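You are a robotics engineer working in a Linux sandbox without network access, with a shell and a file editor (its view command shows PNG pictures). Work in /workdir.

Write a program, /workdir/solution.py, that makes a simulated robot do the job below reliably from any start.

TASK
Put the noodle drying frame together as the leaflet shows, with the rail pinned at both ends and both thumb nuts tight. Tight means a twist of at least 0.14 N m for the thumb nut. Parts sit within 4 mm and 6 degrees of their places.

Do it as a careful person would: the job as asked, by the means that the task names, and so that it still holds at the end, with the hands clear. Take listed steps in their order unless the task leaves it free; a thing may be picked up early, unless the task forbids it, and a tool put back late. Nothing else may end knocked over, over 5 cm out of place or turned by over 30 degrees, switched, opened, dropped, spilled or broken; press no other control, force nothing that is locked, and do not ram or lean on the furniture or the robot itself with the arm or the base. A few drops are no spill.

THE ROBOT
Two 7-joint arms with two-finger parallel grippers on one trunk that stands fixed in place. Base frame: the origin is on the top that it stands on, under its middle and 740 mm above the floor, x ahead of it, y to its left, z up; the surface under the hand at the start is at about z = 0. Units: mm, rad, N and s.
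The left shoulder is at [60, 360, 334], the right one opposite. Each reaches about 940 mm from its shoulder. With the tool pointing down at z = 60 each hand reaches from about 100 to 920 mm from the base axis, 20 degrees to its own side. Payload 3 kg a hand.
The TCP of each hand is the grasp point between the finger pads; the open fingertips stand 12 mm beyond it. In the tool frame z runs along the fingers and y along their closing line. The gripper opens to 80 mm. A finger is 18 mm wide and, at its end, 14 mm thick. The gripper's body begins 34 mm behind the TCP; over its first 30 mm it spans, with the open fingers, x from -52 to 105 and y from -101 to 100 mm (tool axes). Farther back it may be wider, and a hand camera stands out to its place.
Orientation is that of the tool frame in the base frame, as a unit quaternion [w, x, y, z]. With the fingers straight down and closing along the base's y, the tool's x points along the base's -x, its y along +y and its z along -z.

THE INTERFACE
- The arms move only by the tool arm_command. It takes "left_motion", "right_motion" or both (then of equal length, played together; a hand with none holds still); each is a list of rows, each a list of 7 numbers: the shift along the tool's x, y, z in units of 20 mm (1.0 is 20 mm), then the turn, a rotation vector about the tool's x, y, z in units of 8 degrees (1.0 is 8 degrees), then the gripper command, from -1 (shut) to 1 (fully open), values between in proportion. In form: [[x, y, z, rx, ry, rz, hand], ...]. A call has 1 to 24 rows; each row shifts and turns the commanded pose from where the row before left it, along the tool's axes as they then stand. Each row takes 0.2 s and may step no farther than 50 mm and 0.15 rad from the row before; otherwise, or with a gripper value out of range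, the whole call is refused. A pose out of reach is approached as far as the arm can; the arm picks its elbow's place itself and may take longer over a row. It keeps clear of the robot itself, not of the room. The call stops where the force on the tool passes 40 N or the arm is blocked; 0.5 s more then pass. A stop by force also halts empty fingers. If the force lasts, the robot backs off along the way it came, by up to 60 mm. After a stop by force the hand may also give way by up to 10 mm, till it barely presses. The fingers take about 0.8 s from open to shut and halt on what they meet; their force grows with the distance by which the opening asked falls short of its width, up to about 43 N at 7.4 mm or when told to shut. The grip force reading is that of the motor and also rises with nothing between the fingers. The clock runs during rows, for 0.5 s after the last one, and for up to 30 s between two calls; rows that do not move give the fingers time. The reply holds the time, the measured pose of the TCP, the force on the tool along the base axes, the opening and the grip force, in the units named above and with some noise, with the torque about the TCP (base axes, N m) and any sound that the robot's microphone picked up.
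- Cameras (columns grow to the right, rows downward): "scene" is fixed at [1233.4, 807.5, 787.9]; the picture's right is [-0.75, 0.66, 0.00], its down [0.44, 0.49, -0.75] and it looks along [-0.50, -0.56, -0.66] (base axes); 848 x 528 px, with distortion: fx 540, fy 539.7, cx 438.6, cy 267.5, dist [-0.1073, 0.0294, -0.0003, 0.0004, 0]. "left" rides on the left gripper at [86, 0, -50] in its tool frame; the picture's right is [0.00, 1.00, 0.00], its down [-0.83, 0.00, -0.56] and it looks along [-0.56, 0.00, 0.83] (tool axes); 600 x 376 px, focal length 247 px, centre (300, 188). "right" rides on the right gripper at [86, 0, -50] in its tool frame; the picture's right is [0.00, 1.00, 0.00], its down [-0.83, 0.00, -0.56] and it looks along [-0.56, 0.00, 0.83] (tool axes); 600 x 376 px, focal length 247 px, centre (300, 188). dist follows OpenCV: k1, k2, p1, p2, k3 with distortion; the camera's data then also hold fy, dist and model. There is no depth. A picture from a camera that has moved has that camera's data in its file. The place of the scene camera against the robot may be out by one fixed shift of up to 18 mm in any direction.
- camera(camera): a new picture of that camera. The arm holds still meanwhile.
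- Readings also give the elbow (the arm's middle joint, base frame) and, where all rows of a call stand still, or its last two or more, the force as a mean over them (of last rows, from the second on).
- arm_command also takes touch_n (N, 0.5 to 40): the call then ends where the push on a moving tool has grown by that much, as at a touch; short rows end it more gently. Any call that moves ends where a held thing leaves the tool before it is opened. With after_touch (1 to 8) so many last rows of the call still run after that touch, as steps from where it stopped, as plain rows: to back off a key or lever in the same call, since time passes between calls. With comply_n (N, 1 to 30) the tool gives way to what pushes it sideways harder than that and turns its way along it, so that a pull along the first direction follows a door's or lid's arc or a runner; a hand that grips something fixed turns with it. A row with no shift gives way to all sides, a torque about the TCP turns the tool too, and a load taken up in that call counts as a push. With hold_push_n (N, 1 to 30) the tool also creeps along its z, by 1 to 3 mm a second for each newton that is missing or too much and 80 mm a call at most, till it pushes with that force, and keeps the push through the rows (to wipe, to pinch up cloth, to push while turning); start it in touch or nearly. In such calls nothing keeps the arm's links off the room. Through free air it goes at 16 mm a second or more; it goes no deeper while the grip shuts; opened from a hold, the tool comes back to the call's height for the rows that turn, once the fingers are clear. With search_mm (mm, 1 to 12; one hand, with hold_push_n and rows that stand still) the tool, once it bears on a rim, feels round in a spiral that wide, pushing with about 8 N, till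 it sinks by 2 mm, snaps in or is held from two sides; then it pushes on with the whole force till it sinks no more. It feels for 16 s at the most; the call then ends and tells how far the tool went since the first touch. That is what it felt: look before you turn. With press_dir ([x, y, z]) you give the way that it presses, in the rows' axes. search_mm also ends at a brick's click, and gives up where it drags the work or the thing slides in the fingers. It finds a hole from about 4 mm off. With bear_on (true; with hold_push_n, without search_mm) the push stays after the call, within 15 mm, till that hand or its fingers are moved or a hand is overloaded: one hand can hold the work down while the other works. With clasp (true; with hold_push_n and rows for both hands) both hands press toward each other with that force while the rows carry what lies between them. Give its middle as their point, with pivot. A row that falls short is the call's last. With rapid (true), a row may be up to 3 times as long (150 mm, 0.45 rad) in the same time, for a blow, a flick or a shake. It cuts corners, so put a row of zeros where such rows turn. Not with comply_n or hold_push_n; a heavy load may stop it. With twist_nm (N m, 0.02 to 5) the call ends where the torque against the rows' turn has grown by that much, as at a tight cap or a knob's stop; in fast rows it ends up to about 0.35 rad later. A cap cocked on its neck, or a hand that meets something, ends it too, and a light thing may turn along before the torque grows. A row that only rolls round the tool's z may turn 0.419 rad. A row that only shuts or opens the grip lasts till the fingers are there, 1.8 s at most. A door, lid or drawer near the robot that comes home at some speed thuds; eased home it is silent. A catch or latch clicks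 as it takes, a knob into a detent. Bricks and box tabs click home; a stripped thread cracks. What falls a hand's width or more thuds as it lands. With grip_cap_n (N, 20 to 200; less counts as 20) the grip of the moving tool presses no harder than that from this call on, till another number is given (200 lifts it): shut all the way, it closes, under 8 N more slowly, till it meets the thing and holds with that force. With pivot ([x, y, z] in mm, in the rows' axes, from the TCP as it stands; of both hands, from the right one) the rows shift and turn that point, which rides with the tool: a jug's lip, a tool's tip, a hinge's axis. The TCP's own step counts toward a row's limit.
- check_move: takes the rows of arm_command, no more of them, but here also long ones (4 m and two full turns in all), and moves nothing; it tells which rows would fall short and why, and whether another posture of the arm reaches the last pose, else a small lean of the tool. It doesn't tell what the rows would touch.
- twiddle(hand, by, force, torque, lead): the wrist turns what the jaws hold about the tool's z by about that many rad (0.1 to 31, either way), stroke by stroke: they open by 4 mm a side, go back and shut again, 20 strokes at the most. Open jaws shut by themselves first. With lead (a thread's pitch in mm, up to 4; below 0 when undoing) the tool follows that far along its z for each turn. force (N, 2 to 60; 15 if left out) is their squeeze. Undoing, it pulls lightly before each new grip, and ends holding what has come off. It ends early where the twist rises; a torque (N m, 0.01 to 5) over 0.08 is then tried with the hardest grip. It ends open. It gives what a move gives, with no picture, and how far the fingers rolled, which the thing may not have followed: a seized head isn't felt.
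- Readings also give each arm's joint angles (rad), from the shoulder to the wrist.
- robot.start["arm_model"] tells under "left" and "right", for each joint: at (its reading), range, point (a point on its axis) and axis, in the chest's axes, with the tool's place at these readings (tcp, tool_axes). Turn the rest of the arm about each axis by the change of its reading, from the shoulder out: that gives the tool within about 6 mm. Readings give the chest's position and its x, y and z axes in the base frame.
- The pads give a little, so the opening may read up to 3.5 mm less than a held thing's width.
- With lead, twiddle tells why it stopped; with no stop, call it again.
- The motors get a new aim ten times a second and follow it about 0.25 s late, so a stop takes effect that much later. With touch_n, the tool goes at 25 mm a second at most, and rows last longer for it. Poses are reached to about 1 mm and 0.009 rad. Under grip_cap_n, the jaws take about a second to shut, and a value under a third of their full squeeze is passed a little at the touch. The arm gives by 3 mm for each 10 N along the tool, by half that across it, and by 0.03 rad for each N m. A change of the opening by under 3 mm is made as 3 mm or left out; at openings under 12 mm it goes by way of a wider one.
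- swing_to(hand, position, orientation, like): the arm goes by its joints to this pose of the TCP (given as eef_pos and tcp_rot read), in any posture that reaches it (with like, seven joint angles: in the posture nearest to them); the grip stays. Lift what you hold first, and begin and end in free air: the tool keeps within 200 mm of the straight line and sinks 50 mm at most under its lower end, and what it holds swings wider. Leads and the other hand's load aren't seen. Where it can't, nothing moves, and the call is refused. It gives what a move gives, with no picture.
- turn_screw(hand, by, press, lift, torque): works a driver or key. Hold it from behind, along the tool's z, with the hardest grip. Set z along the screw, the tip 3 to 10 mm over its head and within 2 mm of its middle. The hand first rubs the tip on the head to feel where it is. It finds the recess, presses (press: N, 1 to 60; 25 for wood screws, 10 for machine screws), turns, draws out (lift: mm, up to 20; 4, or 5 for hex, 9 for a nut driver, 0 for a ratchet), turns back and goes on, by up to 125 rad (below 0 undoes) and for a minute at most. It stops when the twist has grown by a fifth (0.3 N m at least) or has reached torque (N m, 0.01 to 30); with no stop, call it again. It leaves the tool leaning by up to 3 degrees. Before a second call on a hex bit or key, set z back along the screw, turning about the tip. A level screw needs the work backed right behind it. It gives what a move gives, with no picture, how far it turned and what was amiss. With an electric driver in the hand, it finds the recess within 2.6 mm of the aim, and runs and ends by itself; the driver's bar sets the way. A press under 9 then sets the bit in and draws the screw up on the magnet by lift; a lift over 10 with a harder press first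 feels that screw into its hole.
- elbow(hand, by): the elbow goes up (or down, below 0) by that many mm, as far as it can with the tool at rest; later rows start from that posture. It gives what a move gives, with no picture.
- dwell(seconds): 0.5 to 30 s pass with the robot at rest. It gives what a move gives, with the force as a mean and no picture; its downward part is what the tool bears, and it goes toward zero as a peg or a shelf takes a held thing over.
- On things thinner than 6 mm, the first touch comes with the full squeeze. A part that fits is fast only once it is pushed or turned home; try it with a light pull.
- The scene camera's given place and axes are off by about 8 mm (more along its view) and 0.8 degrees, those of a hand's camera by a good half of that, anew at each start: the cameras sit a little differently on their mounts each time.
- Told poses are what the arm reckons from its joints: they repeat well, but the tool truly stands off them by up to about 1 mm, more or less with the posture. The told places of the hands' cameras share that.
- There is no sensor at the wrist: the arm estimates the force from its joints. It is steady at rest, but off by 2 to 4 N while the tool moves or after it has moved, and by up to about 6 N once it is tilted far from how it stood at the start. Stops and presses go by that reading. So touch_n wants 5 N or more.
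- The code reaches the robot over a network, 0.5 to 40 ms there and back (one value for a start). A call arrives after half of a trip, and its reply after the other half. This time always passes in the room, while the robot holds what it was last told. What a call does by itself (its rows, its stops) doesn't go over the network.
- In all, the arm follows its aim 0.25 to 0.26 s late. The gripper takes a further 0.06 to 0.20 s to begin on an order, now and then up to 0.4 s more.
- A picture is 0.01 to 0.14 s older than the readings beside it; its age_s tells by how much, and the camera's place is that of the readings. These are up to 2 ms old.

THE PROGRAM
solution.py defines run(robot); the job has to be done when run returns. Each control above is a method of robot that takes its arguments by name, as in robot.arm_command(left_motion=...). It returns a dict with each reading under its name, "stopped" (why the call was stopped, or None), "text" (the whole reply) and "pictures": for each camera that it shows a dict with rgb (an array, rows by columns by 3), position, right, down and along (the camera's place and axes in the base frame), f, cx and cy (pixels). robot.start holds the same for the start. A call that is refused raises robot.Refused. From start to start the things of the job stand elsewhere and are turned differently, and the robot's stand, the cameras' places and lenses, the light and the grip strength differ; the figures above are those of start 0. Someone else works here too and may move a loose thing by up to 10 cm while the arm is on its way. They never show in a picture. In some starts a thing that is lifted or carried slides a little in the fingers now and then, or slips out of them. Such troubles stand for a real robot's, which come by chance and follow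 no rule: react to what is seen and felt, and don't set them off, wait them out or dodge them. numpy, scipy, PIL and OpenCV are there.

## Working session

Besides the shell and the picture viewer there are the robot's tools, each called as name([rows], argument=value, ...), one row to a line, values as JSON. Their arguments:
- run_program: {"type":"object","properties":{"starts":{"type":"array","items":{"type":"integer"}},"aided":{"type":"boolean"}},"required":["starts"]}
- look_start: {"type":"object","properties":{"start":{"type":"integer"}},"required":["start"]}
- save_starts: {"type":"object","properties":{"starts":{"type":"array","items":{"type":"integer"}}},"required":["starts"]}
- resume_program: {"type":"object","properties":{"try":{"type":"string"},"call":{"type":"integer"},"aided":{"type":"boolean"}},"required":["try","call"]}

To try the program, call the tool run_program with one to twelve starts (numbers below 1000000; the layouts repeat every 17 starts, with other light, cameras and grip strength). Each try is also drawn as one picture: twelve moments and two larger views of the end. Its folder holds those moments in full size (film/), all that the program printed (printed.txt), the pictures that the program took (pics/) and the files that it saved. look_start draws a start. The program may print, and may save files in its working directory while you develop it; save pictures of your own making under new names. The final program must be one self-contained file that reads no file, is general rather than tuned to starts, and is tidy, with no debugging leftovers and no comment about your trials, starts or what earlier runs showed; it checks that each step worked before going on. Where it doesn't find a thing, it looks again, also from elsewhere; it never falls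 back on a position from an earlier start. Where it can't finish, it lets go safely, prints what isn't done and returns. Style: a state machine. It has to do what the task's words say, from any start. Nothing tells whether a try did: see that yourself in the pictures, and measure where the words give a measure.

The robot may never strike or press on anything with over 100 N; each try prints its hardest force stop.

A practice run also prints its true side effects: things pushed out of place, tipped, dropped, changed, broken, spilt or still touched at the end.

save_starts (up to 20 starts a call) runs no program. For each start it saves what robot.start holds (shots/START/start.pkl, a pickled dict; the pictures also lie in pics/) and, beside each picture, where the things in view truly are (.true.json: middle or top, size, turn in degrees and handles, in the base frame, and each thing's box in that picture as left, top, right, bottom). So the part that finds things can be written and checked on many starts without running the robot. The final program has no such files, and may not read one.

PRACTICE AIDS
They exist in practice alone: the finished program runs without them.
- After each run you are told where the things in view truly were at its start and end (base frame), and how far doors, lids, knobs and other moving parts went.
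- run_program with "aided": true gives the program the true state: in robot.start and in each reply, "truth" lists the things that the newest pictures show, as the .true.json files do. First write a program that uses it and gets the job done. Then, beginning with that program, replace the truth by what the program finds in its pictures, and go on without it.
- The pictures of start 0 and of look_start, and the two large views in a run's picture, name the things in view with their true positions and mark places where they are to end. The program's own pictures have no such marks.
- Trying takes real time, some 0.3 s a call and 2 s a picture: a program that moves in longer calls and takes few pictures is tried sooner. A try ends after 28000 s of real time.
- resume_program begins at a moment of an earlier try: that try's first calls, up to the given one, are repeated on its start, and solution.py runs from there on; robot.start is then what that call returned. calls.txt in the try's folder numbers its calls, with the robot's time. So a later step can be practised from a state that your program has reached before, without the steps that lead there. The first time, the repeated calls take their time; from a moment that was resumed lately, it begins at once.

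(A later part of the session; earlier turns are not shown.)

```bash
cd /workdir && cat src/c_fitting.py src/d_finding.py
```

```text
# ----------------------------------------------------------------------------
# Fitting the models to pictures
# ----------------------------------------------------------------------------

def camera_pose(picture):
    axes = np.array([picture["right"], picture["down"], picture["along"]], float).T
    u, _, v = np.linalg.svd(axes)
    return pose(u @ v, picture["position"])


def sample(image, pixels):
    """Interpolated values of an image at pixel positions of any shape."""
    flat = np.asarray(pixels, np.float32).reshape(-1, 2)
    padded = np.pad(flat, ((0, -len(flat) % 256 or 256), (0, 0))).reshape(-1, 256, 2)
    values = cv2.remap(image, padded, None, cv2.INTER_LINEAR, borderMode=cv2.BORDER_CONSTANT)
    return values.reshape(-1, *image.shape[2:])[:len(flat)].reshape(*np.shape(pixels)[:-1], *image.shape[2:])


class View:
    """A picture with its camera, the hands' poses at that time and the robot's bulk."""

    def __init__(self, picture, mount, tools, bulk):
        self.rgb = np.asarray(picture["rgb"])[..., :3]
        self.mount, self.tools, self.bulk = mount, tools, bulk
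        self.focal = np.array([picture["f"], picture.get("fy", picture["f"])], float)
        self.centre = np.array([picture["cx"], picture["cy"]], float) - 0.5
        self.distortion = np.array(picture.get("dist", np.zeros(5)), float)
        self.size = np.array(self.rgb.shape[1::-1])
        self.smooth = cv2.GaussianBlur(self.rgb.astype(np.float32), (0, 0), 0.6)
        self.table_colour = None
        self.cache = {}

    @property
    def camera(self):
        return self.mount.world(self.tools)

    def project(self, points, camera=None):
        """Pixels of points; those outside the field of view land far off the picture."""
        local = carry(inverse(self.camera if camera is None else camera), points)
        n = local[..., :2] / np.maximum(local[..., 2:], 1e-3)
        r2 = (n * n).sum(-1, keepdims=True)
        if self.distortion.any():
            k1, k2, p1, p2, k3 = self.distortion
            a, b, r2 = n[..., :1], n[..., 1:], np.minimum(r2, 1.6)
            n = n * (1 + r2 * (k1 + r2 * (k2 + r2 * k3))) + np.concatenate(
                [2 * p1 * a * b + p2 * (r2 + 2 * a * a), p1 * (r2 + 2 * b * b) + 2 * p2 * a * b], -1)
        return np.clip(n * self.focal + self.centre, -9000, 9000)

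    def inside(self, pixels, border=3):
        return ((pixels > border) & (pixels < self.size - 1 - border)).all(-1)

    def edge_field(self, blur):
        """The picture's edges as vectors at twice their angle, spread over blur pixels."""
        level = max(0, round(2 * np.log2(blur)))
        if level not in self.cache:
            gx, gy = (cv2.Sobel(self.smooth, cv2.CV_32F, *order, scale=1 / 8) for order in ((1, 0), (0, 1)))
            field = np.dstack([(gx * gx - gy * gy).sum(2), (2 * gx * gy).sum(2)])
            field /= (np.linalg.norm(field, axis=2) + (self.smooth.mean(2) + 20) / 2.5)[..., None]
            self.cache[level] = cv2.GaussianBlur(field, (0, 0), 2 ** (level / 2)) * 2 ** (level / 2)
        return self.cache[level]

    def visible_edges(self, part, others):
        """The part's edge points that this view should show, with their places in it."""
        T, camera = part.world(self.tools), self.camera
        eye = carry(inverse(T), camera[:3, 3])
        points, tangents, outward, convex, rim = part.shape.outline(eye)
        pixels = self.project(carry(T, points), camera)
        keep = self.inside(pixels)
        keep[keep] = ~part.shape.solid.grown(-0.1).hide(points[keep] + 0.25 * outward[keep], eye)
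        screens = Boxes.joined([self.bulk] + [o.shape.solid.grown(0.7).moved(o.world(self.tools))
                                              for o in others if o is not part])
        keep[keep] = ~screens.hide(carry(T, points[keep]), camera[:3, 3])
        points, tangents, outward, pixels = points[keep], tangents[keep], outward[keep], pixels[keep]
        along = self.project(carry(T, points + tangents), camera) - pixels
        normals = unit(along)[:, ::-1] * (1, -1)
        away = self.project(carry(T, points + outward), camera) - pixels
        normals *= np.where((normals * away).sum(1) < 0, -1, 1)[:, None]
        weights = np.clip(np.linalg.norm(along, axis=1) * Shape.STEP / 5, 0.05, 1)
        return SimpleNamespace(points=points, pixels=pixels, normals=normals, weights=weights,
                               convex=convex[keep], rim=rim[keep])

    def match(self, part, others, reach):
        """For each clear model edge point, the picture's edge within reach (pixels)."""
        e = self.visible_edges(part, others)
        keep = e.convex.copy()
        if len(e.points) > 1:
            i, j = cKDTree(e.pixels).query_pairs(6, output_type="ndarray").T
            across = np.abs(((e.pixels[i] - e.pixels[j]) * e.normals[i]).sum(1))
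            twins = (across > 0.5) & (across < 2.6) & (np.abs((e.normals[i] * e.normals[j]).sum(1)) > 0.985)
            keep[i[twins]] = keep[j[twins]] = False
        points, pixels, normals = e.points[keep], e.pixels[keep], e.normals[keep]
        offsets = np.arange(-reach - 1.5, reach + 1.51, 0.5)
        line = pixels[:, None] + offsets[None, :, None] * normals[:, None]
        sideways = (normals[:, ::-1] * (1, -1))[:, None]
        profile = sum(sample(self.smooth, line + k * sideways) for k in (-1.5, -0.5, 0.5, 1.5)) / 4
        slope = np.linalg.norm(profile[:, 2:] - profile[:, :-2], axis=2)
        slope /= np.sqrt((profile[:, 1:-1].mean(2) + 20) / 120)
        middle, offsets = slope[:, 1:-1], offsets[2:-2]
        peaks = (middle >= slope[:, :-2]) & (middle > slope[:, 2:]) & (middle > 4)
        merit = peaks * np.sqrt(np.minimum(middle, 40)) * np.exp(-0.5 * (offsets / reach) ** 2)
        rows, best = np.arange(len(points)), merit.argmax(1)
        low, top, high = (slope[rows, best + k] for k in range(3))
        found = offsets[best] + 0.25 * (high - low) / np.maximum(2 * top - low - high, 1e-3)
        hit = merit[rows, best] > 0
        return SimpleNamespace(view=self, part=part, points=points, normals=normals, hit=hit,
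                               targets=pixels + np.where(hit, found, 0)[:, None] * normals,
                               errors=np.where(hit, found, np.inf), weights=e.weights[keep],
                               trust=hit * e.weights[keep] * np.minimum(top / 12, 1))


def pivot_of(node):
    """The point that a node turns about when it is corrected, in its parent's axes."""
    if not isinstance(node, Part) or isinstance(node.parent, Part):
        return node.local[:3, 3].copy()
    return np.zeros(3) if isinstance(node.parent, str) else carry(node.local, node.shape.middle())


def search(views, part, others, spans):
    """Tries the part all over the spans (three lengths, three angles, either way)
    and leaves it where its edges lie best on those of the views."""
    radius = np.linalg.norm(part.shape.edges[:, :3] - carry(inverse(part.local), pivot_of(part)), axis=1).max()
    scale = np.r_[1, 1, 1, np.full(3, np.radians(radius))]
    spans = np.array(spans) * scale
    step = 2.0
    while np.prod(2 * np.floor(spans / step + 0.3) + 1) > 2500:
        step *= 1.2
    while True:
        grid = np.array(list(itertools.product(*[np.arange(-n, n + 1) for n in np.floor(spans / step + 0.3)])))
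        grid = grid * step / scale
        turns, pivot = Rotation.from_rotvec(grid[:, 3:], degrees=True).as_matrix(), pivot_of(part)
        score = -1e-6 * (grid ** 2).sum(1)
        for view in views:
            e = view.visible_edges(part, others)
            pick = np.flatnonzero(e.convex)
            every = len(pick) // 130 + 1
            pick = pick[::every]
            if len(pick) < 4:
                continue
            T = part.world(view.tools)
            points = (carry(part.local, e.points[pick]) - pivot) @ turns.transpose(0, 2, 1) + pivot + grid[:, None, :3]
            pixels = view.project(points, part.local @ inverse(T) @ view.camera)
            distance = length(carry(T, e.points.mean(0)) - view.camera[:3, 3])
            field = sample(view.edge_field(0.55 * step * view.focal[0] / distance), pixels)
            nx, ny = e.normals[pick].T
            score += (field * np.c_[nx * nx - ny * ny, 2 * nx * ny]).sum(2) @ e.weights[pick] * every
        best = score.argmax()
        part.local = about(pivot, pose(turns[best], grid[best, :3])) @ part.local
        if step <= 2.0:
            return
        spans, step = np.minimum(spans, 1.2 * step), max(step / 2.4, 2.0)


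def twist_rows(node, pivot, tools, points, gradients):
    """How residuals change with a node's shift and turn in its parent's axes."""
    parent = node.world(tools) @ inverse(node.local)
    g = gradients @ parent[:3, :3]
    return np.hstack([g, np.cross(carry(inverse(parent), points) - pivot, g)])


def fit(views, parts, free, others=(), reaches=(4, 2.5, 1.5), given=None):
    """Moves the free nodes till the parts' edges lie on those in the views.

    free gives for each node how far it may be off: three lengths and three angles,
    in its parent's axes. Edges are matched anew within each of the reaches (pixels),
    unless matches are given. Returns for each part the share of its edges that were
    met and their amount, and for each node how well it is now known."""
    nodes = list(free)
    slot = {node: slice(6 * k, 6 * k + 6) for k, node in enumerate(nodes)}
    first = {node: node.local if node.anchor is None else node.anchor for node in nodes}
    pivot = {node: pivot_of(node) for node in nodes}
    stiffness = np.concatenate([np.r_[s[:3], np.radians(s[3:])] for s in free.values()]) ** -2.0
    screens = list(parts) + [o for o in others if o not in parts]
    for reach in reaches:
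        matches = given or [view.match(part, screens, reach) for view in views for part in parts]
        for scale in (reach / 2, reach / 3, reach / 4):
            H, b = np.diag(stiffness), np.zeros(len(stiffness))
            for node in nodes:
                moved = node.local @ inverse(first[node])
                b[slot[node]] = np.r_[carry(moved, pivot[node]) - pivot[node], spin_of(moved)]
            b *= stiffness
            for m in matches:
                if not m.hit.any():
                    continue
                view, camera = m.view, m.view.camera
                points = carry(m.part.world(view.tools), m.points)
                local = carry(inverse(camera), points)
                errors = ((view.project(points, camera) - m.targets) * m.normals).sum(1)
                g = m.normals * view.focal / local[:, 2:]
                g = np.c_[g, -(g * local[:, :2]).sum(1) / local[:, 2]] @ camera[:3, :3].T
                J = np.zeros((len(points), len(b)))
                for sign, owner in ((1, m.part), (-1, view.mount)):
                    for node in owner.chain(view.tools):
                        if node in slot:
                            J[:, slot[node]] += sign * twist_rows(node, pivot[node], view.tools, points, g)
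                w = m.trust / (1 + (errors / scale) ** 2) / 0.8 ** 2
                H += J.T @ (J * w[:, None])
                b += J.T @ (w * errors)
            step = -np.linalg.solve(H, b)
            for node in nodes:
                s = step[slot[node]]
                node.local = about(pivot[node], pose(spin(s[3:]), s[:3])) @ node.local
    spread = np.sqrt(np.diag(np.linalg.inv(H)))
    result = SimpleNamespace(share={}, amount={}, matches=matches,
                             spread={n: np.r_[spread[slot[n]][:3], np.degrees(spread[slot[n]][3:])] for n in nodes})
    for part in parts:
        own = [m for m in matches if m.part is part]
        result.amount[part] = sum(m.weights[np.abs(m.errors) < 1.0].sum() for m in own)
        result.share[part] = result.amount[part] / max(sum(m.weights.sum() for m in own), 1e-6)
    return result
# ----------------------------------------------------------------------------
# Finding things in pictures
# ----------------------------------------------------------------------------

# Ranges of redness, blueness and brightness (see colour_logs), each less the table's
COLOURS = {
    "table": ((-0.2, 0.17), (-0.15, 0.13), (-1.3, 1.0)),
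    "brown": ((0.45, 1.0), (-0.27, 0.2), (-1.9, 0.3)),
    "pale": ((0.25, 0.7), (-0.29, 0.04), (-0.9, 1.0)),
    "red": ((0.72, 3.0), (0.24, 2.0), (-2.7, 0.2)),
    "brass": ((0.08, 0.8), (-2.0, -0.23), (-1.6, 1.2)),
    "blue": ((-0.4, 0.3), (0.15, 1.0), (-2.2, 0.0)),
}
WOOD = {"brown", "pale"}

# How each kind of thing can rest, the usual ways first
RESTS = {
    "plank": [pose()],
    "upright": [shift(0, 0, 8) @ turn(Y, 90) @ shift(0, 0, -85), shift(0, 0, 23) @ turn(X, 90) @ shift(0, 0, -85)],
    "rail": [shift(0, 0, 10), shift(0, 0, 10) @ turn(X, 90)],
    "arm": [pose(), shift(0, 0, 14) @ turn(Y, 90) @ shift(0, 0, -11), shift(0, 0, ARM_TOP) @ turn(Y, 180)],
    "pin": [shift(0, 0, SHANK + 1), shift(0, 0, 9) @ turn(Y, 90), shift(0, 0, 20) @ turn(Y, 180)],
    "nut": [pose(), shift(0, 0, 12.4) @ turn(Y, 90) @ shift(0, 0, -8)],
    "rod": [shift(0, 0, 16), shift(0, 0, ROD_RADIUS)],
    "block": [pose()],
}
FLAT = (8, 8, 0.06, 0.03, 0.03, 4)     # leeway of a thing that lies on the table
ROUGH = (10, 10, 10, 0.8, 0.8, 4)     # the same, as an uncorrected camera sees it
CONVINCING = 0.63                     # least merit of a thing that counts as seen


def colour_logs(view):
    red, green, blue = np.log(view.smooth + 4).transpose(2, 0, 1)
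    return np.dstack([red - green, blue + red / 2 - 1.5 * green, green])


def table_colour(view):
    """The commonest blue-green colour in a view."""
    logs = colour_logs(view)[::3, ::3].reshape(-1, 3)
    logs = logs[(logs[:, 0] < -0.05) & (logs[:, 1] < -0.05) & (logs[:, 1] > -0.45)]
    return np.median(logs, axis=0) if len(logs) > 2000 else None


def colour_map(view, colour):
    """How well each pixel fits a colour, from 0 to 1."""
    if colour not in view.cache:
        logs = colour_logs(view) - view.table_colour
        low, high = np.array(COLOURS[colour]).T
        depth = np.minimum(logs - low, high - logs) / (0.08, 0.08, 0.3)
        view.cache[colour] = np.clip(depth.min(2) + 0.5, 0, 1).astype(np.float32)
    return view.cache[colour]


def corners(boxes):
    signs = np.array(list(itertools.product(both(1), repeat=3)))
    return np.array([carry(T, signs * (half + radius))
                     for T, half, radius in zip(boxes.poses, boxes.halves, boxes.radii)]).reshape(-1, 8, 3)


def silhouette(view, boxes):
    """The pixels that boxes cover."""
    mask, camera = np.zeros(view.rgb.shape[:2], np.uint8), view.camera
    for box in corners(boxes):
        depth = carry(inverse(camera), box)[:, 2]
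        if depth.max() > 10:
            front, back = box[depth > 10], box[depth <= 10]
            a, b = depth[depth > 10, None], depth[None, depth <= 10]
            cut = front[:, None] + ((a - 10) / (a - b))[..., None] * (back[None] - front[:, None])
            pixels = view.project(np.vstack([front, cut.reshape(-1, 3)]), camera)
            cv2.fillConvexPoly(mask, cv2.convexHull(np.round(pixels).astype(np.int32)), 1)
    return mask


def ground(region, cell, height=0.0):
    """A grid of points over ((x0, x1), (y0, y1)), indexed by y and x."""
    x, y = np.meshgrid(*[np.arange(low, high, cell) for low, high in region])
    return np.dstack([x, y, np.full_like(x, height)])


def guesses(view, shape, rest, region, known, count):
    """Poses within a region at which a patch of the thing's colour has its outline."""
    box = corners(shape.hull.moved(rest))
    if shape.kind == "pin" and abs(rest[2, 2]) > 0.5:
        box = box[1:]
    low, high = box.min((0, 1)), box.max((0, 1))
    size = (high - low)[:2].max()
    cell = 2.0 if size < 100 else 3.0
    reach = int((np.abs([low[:2], high[:2]]).max() * 1.15 + 30) / cell)
    points = ground([(a - reach * cell, b + reach * cell) for a, b in region], cell, (low[2] + high[2]) / 2)
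    pixels = view.project(points)
    alike = [p for p in known if p.kind == "leaflet" or p.shape.colour == shape.colour or WOOD >= {p.shape.colour, shape.colour}]
    hidden = silhouette(view, Boxes.joined([view.bulk] + [p.shape.solid.grown(2).moved(p.world(view.tools)) for p in alike]))
    seen = sample(1 - hidden.astype(np.float32), pixels)
    patch = sample(colour_map(view, shape.colour), pixels) * seen
    sight = view.camera[:3, 3] - points[patch > 0.5].mean(0) if (patch > 0.5).any() else Z
    smear = min(length(sight[:2]) / max(sight[2], 1), 1.5) * (high[2] - low[2]) / 2
    round_about = size < 30 and abs(rest[2, 2]) > 0.5
    best, yaws = None, None
    for yaw in [0] if round_about else np.arange(0, 360 if shape.kind == "pin" else 180, min(1300 / size, 30)):
        inner = np.zeros((2 * reach + 1,) * 2, np.uint8)
        for b in box:
            outline = carry(turn(Z, yaw), b)[:, :2] / cell + reach
            cv2.fillConvexPoly(inner, cv2.convexHull(np.round(outline * 16).astype(np.int32)), 1, shift=4)
        away = cv2.distanceTransform(1 - inner, cv2.DIST_L2, 3) * cell
        halo = (away > smear + 1) & (away < smear + 10)
        template = (inner / inner.sum() - 1.0 * halo / halo.sum()).astype(np.float32)
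        score = cv2.matchTemplate(patch, template, cv2.TM_CCORR)
        score = cv2.GaussianBlur(score, (0, 0), 1.0)
        if best is None:
            best, yaws = score, np.zeros(score.shape)
        else:
            yaws[score > best] = yaw
            best = np.maximum(best, score)
    found = []
    spacing = int(max((high - low)[:2].min() / 2, 12) / cell) * 2 + 1
    peaks = np.argwhere((best >= cv2.dilate(best, np.ones((spacing, spacing), np.uint8))) & (best > 0.25))
    for row, column in sorted(peaks.tolist(), key=lambda p: -best[p[0], p[1]])[:count]:
        x, y, _ = points[row + reach, column + reach]
        found.append((best[row, column], shift(x, y, 0) @ turn(Z, yaws[row, column]) @ rest))
    return found


def leaflet_guess(views, region):
    """The pose at which the leaflet's outline has the table outside it and none inside."""
    edges = SHAPES["leaflet"].edges[::16]
    outward = unit(edges[:, 6:9] + edges[:, 9:12])
    yaws = np.arange(-40, 41, 5)
    for cell in (24, 8, 3):
        spots = ground(region, cell).reshape(-1, 1, 3)
        scores = np.zeros((len(yaws), len(spots)))
        for (k, yaw), view in itertools.product(enumerate(yaws), views):
            out, inner = (view.project(spots + carry(turn(Z, yaw), edges[:, :3] + s * cell * outward)) for s in (1, -1))
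            table = colour_map(view, "table")
            scores[k] += ((sample(table, out) - 1.5 * sample(table, inner)) * view.inside(inner)).sum(1)
        k, spot = np.unravel_index(scores.argmax(), scores.shape)
        region = [(middle - 2 * cell, middle + 2 * cell) for middle in spots[spot, 0, :2]]
        best = shift(spots[spot, 0]) @ turn(Z, yaws[k])
        yaws = yaws[k] + np.arange(-3, 4) * cell / 14
    return best


def colour_fit(views, part, others):
    """How much of the part's bulk shows its colour, less what spills over its outline
    (0 to 1), and the largest share of the part that one view shows."""
    filled, spilt, shown = [np.zeros(0)], [np.zeros(1)], 0.0
    for view in views:
        T, eye = part.world(view.tools), view.camera[:3, 3]
        near = [o.shape.solid.grown(1).moved(o.world(view.tools)) for o in others if o is not part]
        points = carry(T, part.shape.inner_points())
        pixels = view.project(points)
        clear = view.inside(pixels)
        clear[clear] = ~Boxes.joined([view.bulk] + near).hide(points[clear], eye)
        if clear.mean() < 0.15:
            continue
        shown, colour = max(shown, clear.mean()), colour_map(view, part.shape.colour)
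        filled.append(sample(colour, pixels[clear]))
        e = view.visible_edges(part, others)
        beside = (e.pixels + e.normals * (2 + 2.5 * view.focal[0] / length(T[:3, 3] - eye)))[e.rim]
        taken = silhouette(view, Boxes.joined(near + [part.shape.solid.moved(T)]))
        spilt.append(sample(colour, beside[sample(taken, beside) == 0]))
    filled = np.concatenate(filled)
    return filled.sum() / max(len(filled), 1) * (1 - np.concatenate(spilt).mean()), shown


def merit(views, part, others, leeway):
    """Fits a part to the views and tells how convincing it is there, from 0 to 1."""
    share = fit(views, [part], {part: leeway}, others).share[part]
    return float(np.sqrt(share * colour_fit(views, part, others)[0]))


def find(kind, views, known, region, count=1, rests=None, leeway=FLAT):
    """Up to count things of a kind that lie within a region, the most convincing first."""
    shape, trials = SHAPES[kind], []
    doubt = {"plank": 45, "pin": 8, "nut": 8, "rod": 10}.get(kind, 16)
    spans = (doubt, doubt, leeway[2], 0, 0, {"pin": 15, "nut": 0, "rod": 2.5}.get(kind, 5))
    for rest in rests or RESTS[kind]:
        seeds = [(score, T, view) for view in views
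                 for score, T in guesses(view, shape, rest, region, known, count + 2)]
        tried = []
        for _, T, view in sorted(seeds, key=lambda seed: -seed[0]):
            if len(tried) > 2 * count + 2 or any(length(T[:3, 3] - t[:3, 3]) < 7 for t in tried):
                continue
            tried.append(T)
            for flip in (0, 180) if kind == "upright" else (0,):
                part = Part(kind, about(carry(T, (0, 0, SHOULDER / 2)), turn(Z, flip)) @ T)
                search([view], part, known, spans)
                trials.append((merit(views, part, known, leeway), part))
    found = []
    for score, part in sorted(trials, key=lambda trial: -trial[0]):
        part.score, bulk = score, part.shape.hull.moved(part.local)
        if score > CONVINCING and all(bulk.gaps(o.shape.hull.moved(o.local)).min() > -4 for o in found):
            found.append(part)
    if 0 < len(found) < count:
        found += find(kind, views, known + found, region, count - len(found), rests, leeway)
    return found[:count]


def around(T, radius):
    return [(middle - radius, middle + radius) for middle in T[:2, 3]]


def calibrate(views, plank, others):
    """Corrects the cameras' mounts so that all views agree about the plank."""
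    matches = []
    for view in views:
        seen = Part("plank", plank.local)
        search([view], seen, others, (30, 30, 16, 0, 0, 2))
        result = fit([view], [seen], {seen: ROUGH}, others, (5, 4, 2.5, 1.5))
        if result.share[seen] > 0.7:
            result.matches[0].part = plank
            matches += result.matches
    if matches:
        fit(views, [plank], {plank: FLAT, **camera_leeway(views)}, others, (40, 12, 4, 1.5), matches)
    return {m.view for m in matches}


def camera_leeway(views):
    free = {}
    for view in views:
        if view.mount.parent:
            free[view.mount] = (6, 6, 6, 0.6, 0.6, 0.6)
            free[view.tools[view.mount.parent]] = (0.5, 0.5, 0.5, 0.08, 0.08, 0.08)
        else:
            free[view.mount] = (15, 15, 15, 0.9, 0.9, 0.9)
    return free
```

```bash
cd /workdir && cat src/e_arm.py src/f_hands.py
```

```text
# ----------------------------------------------------------------------------
# The arms: kinematics, bulk and paths
# ----------------------------------------------------------------------------

DOWN = pose(np.diag([-1.0, 1.0, -1.0]))
OPEN = 80.0


def fingers(opening):
    g = opening / 2
    return Boxes.spanning(*[(both(x), (side * (g + y0), side * (g + y1)), z) for side in both(1)
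                            for x, y0, y1, z in ((9, 0, 14, (-6, 12)), (10, 6, 20, (-16, -6)),
                                                 (10.5, 11, 26, (-36, -16)))])


def palm(hand):
    """The hand without its fingers, padded by the room that it is to be given."""
    knob = (-48, 48 if hand == "left" else -48, -130)
    return Boxes.joined([
        Boxes.spanning((both(20), both(102), (-120, -34)), rounded=6),
        Boxes.spanning(((-52, -28), both(16), (-82, -45))),
        Boxes([shift(87, 0, -66) @ turn(Y, -34)], [(14, 14, 14)]),
        Boxes.capsule((20, 0, -92), (80, 0, -72), 7),
        Boxes.spanning((both(44), both(44), (-185, -95)), rounded=28),
        Boxes.capsule((0, 0, -134), knob, 26)]).grown(3)


class Arm:
    LEVERS = np.array([800, 800, 500, 600, 330, 330, 200.0])

    def __init__(self, start, hand):
        model = start["arm_model"][hand]
        chest = pose(np.array(start["chest axes"], float).T, start["chest position"])
        self.hand = hand
        self.rest = np.array(model["at"], float)
        self.low, self.high = np.array(model["range"], float).T
        self.points = carry(chest, model["point"])
        self.axes = unit(np.array(model["axis"], float) @ chest[:3, :3].T)
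        self.crosses = np.array([np.cross(np.eye(3), a) for a in self.axes])
        self.tool = chest @ pose(Rotation.from_matrix(np.array(model["tool_axes"]).T).as_matrix(), model["tcp"])
        self.palm = palm(hand)
        self.links = self.link_capsules()
        self.base = Boxes.capsule(self.points[0], self.points[0] * (1, 1, 0), 100)
        self.random = np.random.default_rng(0)

    def link_capsules(self):
        """(joint, capsules) of the links, as they stand at the model's own readings."""
        shoulder, _, upper, elbow, wrist, _, flange = self.points
        up, forward = unit(upper - shoulder), -self.axes[4] * np.sign(self.axes[4] @ (elbow - wrist))
        tool_z = self.tool[:3, 2]
        out = unit(flange - wrist - tool_z * ((flange - wrist) @ tool_z))
        side = np.cross(out, tool_z)
        hinge = np.cross(unit(elbow - upper), -up)
        head = wrist + 88 * out
        layout = [(1, shoulder, upper - 90 * up, 64),
                  (2, upper - 90 * up, elbow + 45 * hinge, 62), (2, elbow - 60 * hinge, elbow + 60 * hinge, 58),
                  (3, elbow - 45 * hinge, wrist - 290 * forward, 60),
                  (4, wrist - 290 * forward, wrist - 200 * forward + 10 * side, 57),
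                  (4, wrist - 190 * forward + 40 * side, wrist - 90 * forward + 85 * side, 44),
                  (4, wrist - 90 * forward + 85 * side, wrist + 85 * side, 46),
                  (4, wrist - 5 * side, wrist + 80 * side, 54),
                  (5, wrist, head - 10 * tool_z, 52), (5, head + 10 * tool_z, head - 38 * tool_z, 48)]
        return [(joint, Boxes.capsule(a, b, radius + 8)) for joint, a, b, radius in layout]

    def motions(self, q):
        """How each link has moved from the model's posture: (..., 7, 4, 4)."""
        angle = (np.asarray(q, float) - self.rest)[..., None, None]
        R = np.eye(3) + np.sin(angle) * self.crosses + (1 - np.cos(angle)) * (self.crosses @ self.crosses)
        G = np.zeros(R.shape[:-2] + (4, 4))
        G[..., :3, :3], G[..., 3, 3] = R, 1
        G[..., :3, 3] = self.points - (R @ self.points[..., None])[..., 0]
        for j in range(1, 7):
            G[..., j, :, :] = G[..., j - 1, :, :] @ G[..., j, :, :]
        return G

    def forward(self, q):
        return self.motions(q)[..., 6, :, :] @ self.tool

    def jacobian(self, q):
        """The tool's poses and Jacobians, with lengths in units of 300 mm."""
        G = self.motions(q)
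        T = G[:, 6] @ self.tool
        axes = (G[..., :3, :3] @ self.axes[..., None])[..., 0]
        points = (G[..., :3, :3] @ self.points[..., None])[..., 0] + G[..., :3, 3]
        J = np.concatenate([np.cross(axes, T[:, None, :3, 3] - points) / 300, axes], axis=2)
        return T, J.transpose(0, 2, 1)

    def solve(self, targets, q, rounds):
        """Joint angles for the target poses, found from q, and which of them were reached."""
        q, busy = q.copy(), np.arange(len(q))
        for _ in range(rounds):
            T, J = self.jacobian(q[busy])
            turned = Rotation.from_matrix(targets[busy, :3, :3] @ T[:, :3, :3].transpose(0, 2, 1))
            error = np.hstack([(targets[busy, :3, 3] - T[:, :3, 3]) / 300, turned.as_rotvec()])
            size = np.linalg.norm(error, axis=1)
            far = size > 1e-3
            busy, J, error, size = busy[far], J[far], error[far], size[far, None, None]
            if not len(busy):
                break
            damped = J @ J.transpose(0, 2, 1) + np.eye(6) * (1e-4 + 0.05 * np.minimum(size, 1))
            step = (J.transpose(0, 2, 1) @ np.linalg.solve(damped, error[..., None]))[..., 0]
            step /= np.maximum(np.abs(step).max(1, keepdims=True) / 0.5, 1)
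            q[busy] = np.clip(q[busy] + step, self.low + 0.05, self.high - 0.05)
        reached = np.ones(len(q), bool)
        reached[busy] = False
        return q, reached

    def seeds(self, targets, count):
        way = targets[:, :2, 3] - self.points[0, :2]
        bearing = np.arctan2(way[:, 1], way[:, 0]) * self.axes[0, 2]
        q = np.tile([0, 0.5, 0, 1.8, 0, 0.8, 0], (len(targets), count, 1))
        swivel = self.random.uniform(-1, 1, count)
        q[..., 0], q[..., 2] = bearing[:, None] - 0.8 * swivel, swivel
        q[..., 4] = self.random.permutation(np.linspace(-2.2, 2.2, count))
        q[..., 6] = self.random.permutation(np.linspace(self.low[6] + 0.6, self.high[6] - 0.6, count))
        return q

    def link_bulk(self, q):
        G = self.motions(q)
        return Boxes.joined([boxes.moved(G[..., joint, :, :]) for joint, boxes in self.links])

    def hand_bulk(self, opening, load=Boxes()):
        return Boxes.joined([self.palm, fingers(opening), load])

    def bulk(self, q, hand_bulk):
        return Boxes.joined([self.link_bulk(q), hand_bulk.moved(self.forward(q))])

    def strain(self, q):
        """How awkward postures are: near a joint's limit, stretched out or near singular."""
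        room = np.minimum(q - self.low, self.high - q)
        J = self.jacobian(q)[1]
        agility = np.sqrt(np.maximum(np.linalg.eigvalsh(J @ J.transpose(0, 2, 1))[:, 0], 0))
        cost = (12 * (np.maximum(0.55 - room, 0) ** 2).sum(1) + 4 * np.maximum(1.1 - q[:, 3], 0) ** 2
                + 0.25 * q[:, 2] ** 2 + 0.05 * q[:, 4] ** 2 + 40 * np.maximum(0.25 - agility, 0) ** 2)
        return np.where((room.min(1) < 0.15) | (q[:, 3] < 0.68) | (agility < 0.05), np.inf, cost)

    def postures(self, routes, obstacles, near=None, tries=14):
        """For routes (n, waypoints, 4, 4) of the tool: the cost of the best way to
        follow each (inf if there is none) and its joint angles at the waypoints."""
        count, steps = routes.shape[:2]
        seeds = self.seeds(routes[:, 0], tries)
        if near is not None:
            seeds[:, 0] = near
        owner = np.repeat(np.arange(count), tries)
        q, cost = np.zeros((len(owner), steps, 7)), np.zeros(len(owner))
        alive, last = np.arange(len(owner)), seeds.reshape(-1, 7)
        for k in range(steps):
            if not len(alive):
                break
            found, reached = self.solve(routes[owner[alive], k], last, 15 if k else 35)
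            if k:
                reached &= np.abs(found - last).max(1) < 0.9
            alive, last = alive[reached], found[reached]
            if len(alive):
                cost[alive] = np.maximum(cost[alive], self.strain(last))
                fine = np.isfinite(cost[alive])
                alive, last = alive[fine], last[fine]
                q[alive, k] = last
        total = np.full(len(owner), np.inf)
        if len(alive):
            gap = self.link_bulk(q[alive]).gaps(obstacles, 35).min((1, 2))
            total[alive] = np.where(gap > 0, cost[alive] + (1 - gap / 35) ** 2 * 1.5, np.inf)
            if near is not None:
                total[alive] += 0.04 * ((q[alive, 0] - near) ** 2).sum(1)
        best = total.reshape(count, tries).argmin(1) + np.arange(count) * tries
        return total[best], q[best]

    def path(self, start, goal, hand_bulk, obstacles, margin=16.0):
        """Joint waypoints from start to goal that keep clear of the obstacles, or None."""
        levers = self.LEVERS + np.linalg.norm(hand_bulk.poses[:, :3, 3], axis=1).max() * (np.arange(7) > 3) * 0.5

        def gaps(q):
            bulk = self.bulk(q, hand_bulk)
            gap = bulk.gaps(obstacles, margin)
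            own = len(self.links)
            gap[:, own:] = np.minimum(gap[:, own:], hand_bulk.moved(self.forward(q)).gaps(self.base, margin))
            return gap

        ends = gaps(np.array([start, goal]))

        def free(a, b):
            q = np.linspace(a, b, int(length((b - a) * levers) / 14) + 2)
            need = np.minimum(margin, np.minimum(*[
                gap + 0.08 * np.maximum(np.linalg.norm((q - end) * levers, axis=1, keepdims=True) - 10, 0)
                for gap, end in zip(ends, (start, goal))])) - 0.5
            return all((gaps(q[k::4]) >= need[k::4]).all() for k in range(min(4, len(q))))

        def raised(q, by):
            found, reached = self.solve((shift(0, 0, by) @ self.forward(q))[None], q[None], 25)
            return found[0] if reached[0] else q + (0, -by / 700, 0, 0, 0, 0, 0)

        def shortened(points):
            result, k = [points[0]], 0
            while k < len(points) - 1:
                k = next(j for j in range(len(points) - 1, k, -1) if j == k + 1 or free(points[k], points[j]))
                result.append(points[k])
            return result

        if free(start, goal):
            return [start, goal]
        heights = self.forward(np.array([start, goal]))[:, 2, 3]
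        for level in (heights.max(), *(h for h in (120, 200, 280, 360, 440) if h > heights.max() + 20)):
            a, b = (raised(q, level - h) for q, h in zip((start, goal), heights))
            middle = (a + b) / 2
            middle = raised(middle, max(0, level - self.forward(middle)[2, 3]))
            points = [start, a, middle, b, goal]
            if all(free(*leg) for leg in zip(points, points[1:])):
                return shortened(points)
        trees = [[start]], [[goal]]
        for k in range(400):
            aim = np.clip(start + (goal - start) * self.random.random() + self.random.normal(0, 0.6, 7),
                          self.low + 0.2, self.high - 0.2)
            grown, other = trees[k % 2], trees[1 - k % 2]
            branch = min(grown, key=lambda b: length((b[-1] - aim) * levers))
            step = aim - branch[-1]
            aim = branch[-1] + step * min(1, self.random.uniform(60, 400) / length(step * levers))
            if free(branch[-1], aim):
                grown.append(branch + [aim])
                meeting = min(other, key=lambda b: length((b[-1] - aim) * levers))
                if free(aim, meeting[-1]):
                    points = grown[-1] + meeting[::-1]
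                    return shortened(points[::-1] if k % 2 else points)
        return None
# ----------------------------------------------------------------------------
# The hands: readings and moves
# ----------------------------------------------------------------------------

class Trouble(Exception):
    """A step did not work out."""


def tool_turn(yaw, tilt):
    """The tool pointing down, tilted about its closing line and turned about the
    vertical. With a tilt above 0 the camera swings down and looks flatter."""
    return turn(Z, yaw) @ turn(Y, -tilt) @ DOWN


def between(waypoints, step, degrees):
    """Poses that lead through the waypoints by steps no larger than these."""
    poses = [waypoints[0]]
    for a, b in zip(waypoints, waypoints[1:]):
        distance, angle = apart(a, b)
        count = max(1, int(np.ceil(max(distance / step, angle / degrees))))
        poses += [blend(a, b, (k + 1) / count) for k in range(count)]
    return poses


class Hand:
    def __init__(self, robot, name, report):
        self.robot, self.name, self.report = robot, name, report
        self.arm = Arm(robot.start, name)
        self.read(robot.start)
        self.aim = self.pose                # the commanded pose
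        self.opening = self.gap             # the commanded opening
        self.told_mount = inverse(self.pose) @ camera_pose(robot.start["pictures"][name])
        self.mount = Node(self.told_mount, name)
        self.side = 1 if name == "left" else -1
        self.load, self.held_width, self.parked = None, 0.0, False

    def read(self, reply):
        def reading(key):
            return np.array(reply[f"{self.name}_{key}"], float)

        self.pose = pose(Rotation.from_quat(np.roll(reading("tcp_rot"), -1)).as_matrix(), reading("eef_pos"))
        self.joints, self.force, self.moment = reading("joint angles"), reading("ft_force"), reading("moment")
        self.gap = float(reading("finger_gap"))

    def call(self, control, **arguments):
        reply = getattr(self.robot, control)(**arguments)
        self.report(reply)
        distance, angle = apart(self.aim, self.pose)
        if reply["stopped"] or distance > 6 or angle > 3:
            self.aim = self.pose
        if self.load and self.gap < self.held_width - 5:
            raise Trouble(f"the {self.load.kind} has slipped out of the fingers")
        return reply

    def load_bulk(self):
        return self.load.shape.hull.moved(self.load.local) if self.load else Boxes()

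    def hand_bulk(self):
        return self.arm.hand_bulk(self.gap, self.load_bulk())

    def bulk(self):
        return self.arm.bulk(self.joints, self.hand_bulk())

    def glide(self, *targets, step=30.0, rest=0, **options):
        """Straight moves of the tool through the targets; tells why they stopped, if they did."""
        poses = between([self.aim, *targets], step, min(step / 5 + 1, 7.5))
        poses += poses[-1:] * rest
        for first in range(0, len(poses) - 1, 24):
            chunk = poses[first:first + 25]
            moves = [inverse(a) @ b for a, b in zip(chunk, chunk[1:])]
            rows = [np.r_[m[:3, 3] / 20, np.degrees(spin_of(m)) / 8, self.opening / 40 - 1].tolist() for m in moves]
            self.aim = chunk[-1]
            stopped = self.call("arm_command", **{f"{self.name}_motion": rows}, **options)["stopped"]
            if stopped:
                return stopped
        return None

    def set_fingers(self, opening):
        self.opening = float(np.clip(opening, 0, OPEN))
        self.glide(self.aim, rest=1)

    def swing(self, joints, target=None):
        """One move by the joints, cut into legs where the tool would stray or sink or it is refused."""
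        track = self.arm.forward(np.linspace(self.joints, joints, 17))[:, :3, 3]
        stray = np.linalg.norm(track - np.linspace(track[0], track[-1], 17), axis=1).max()
        if stray < 150 and track[:, 2].min() > track[[0, -1], 2].min() - 35:
            before, self.aim = self.aim, self.arm.forward(joints) if target is None else target
            orientation = np.roll(Rotation.from_matrix(self.aim[:3, :3]).as_quat(), 1)
            try:
                stopped = self.call("swing_to", hand=self.name, position=self.aim[:3, 3].tolist(),
                                    orientation=orientation.tolist(), like=np.asarray(joints).tolist())["stopped"]
            except self.robot.Refused as refusal:
                self.aim = before
                if np.abs(joints - self.joints).max() < 0.3:
                    raise Trouble(f"the {self.name} arm would not swing: {refusal}") from None
            else:
                if stopped or np.abs(joints - self.joints).max() > 0.5:
                    raise Trouble(f"the {self.name} arm did not get there: {stopped or 'it took another posture'}")
                return
        self.swing((self.joints + joints) / 2)
        self.swing(joints, target)
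```

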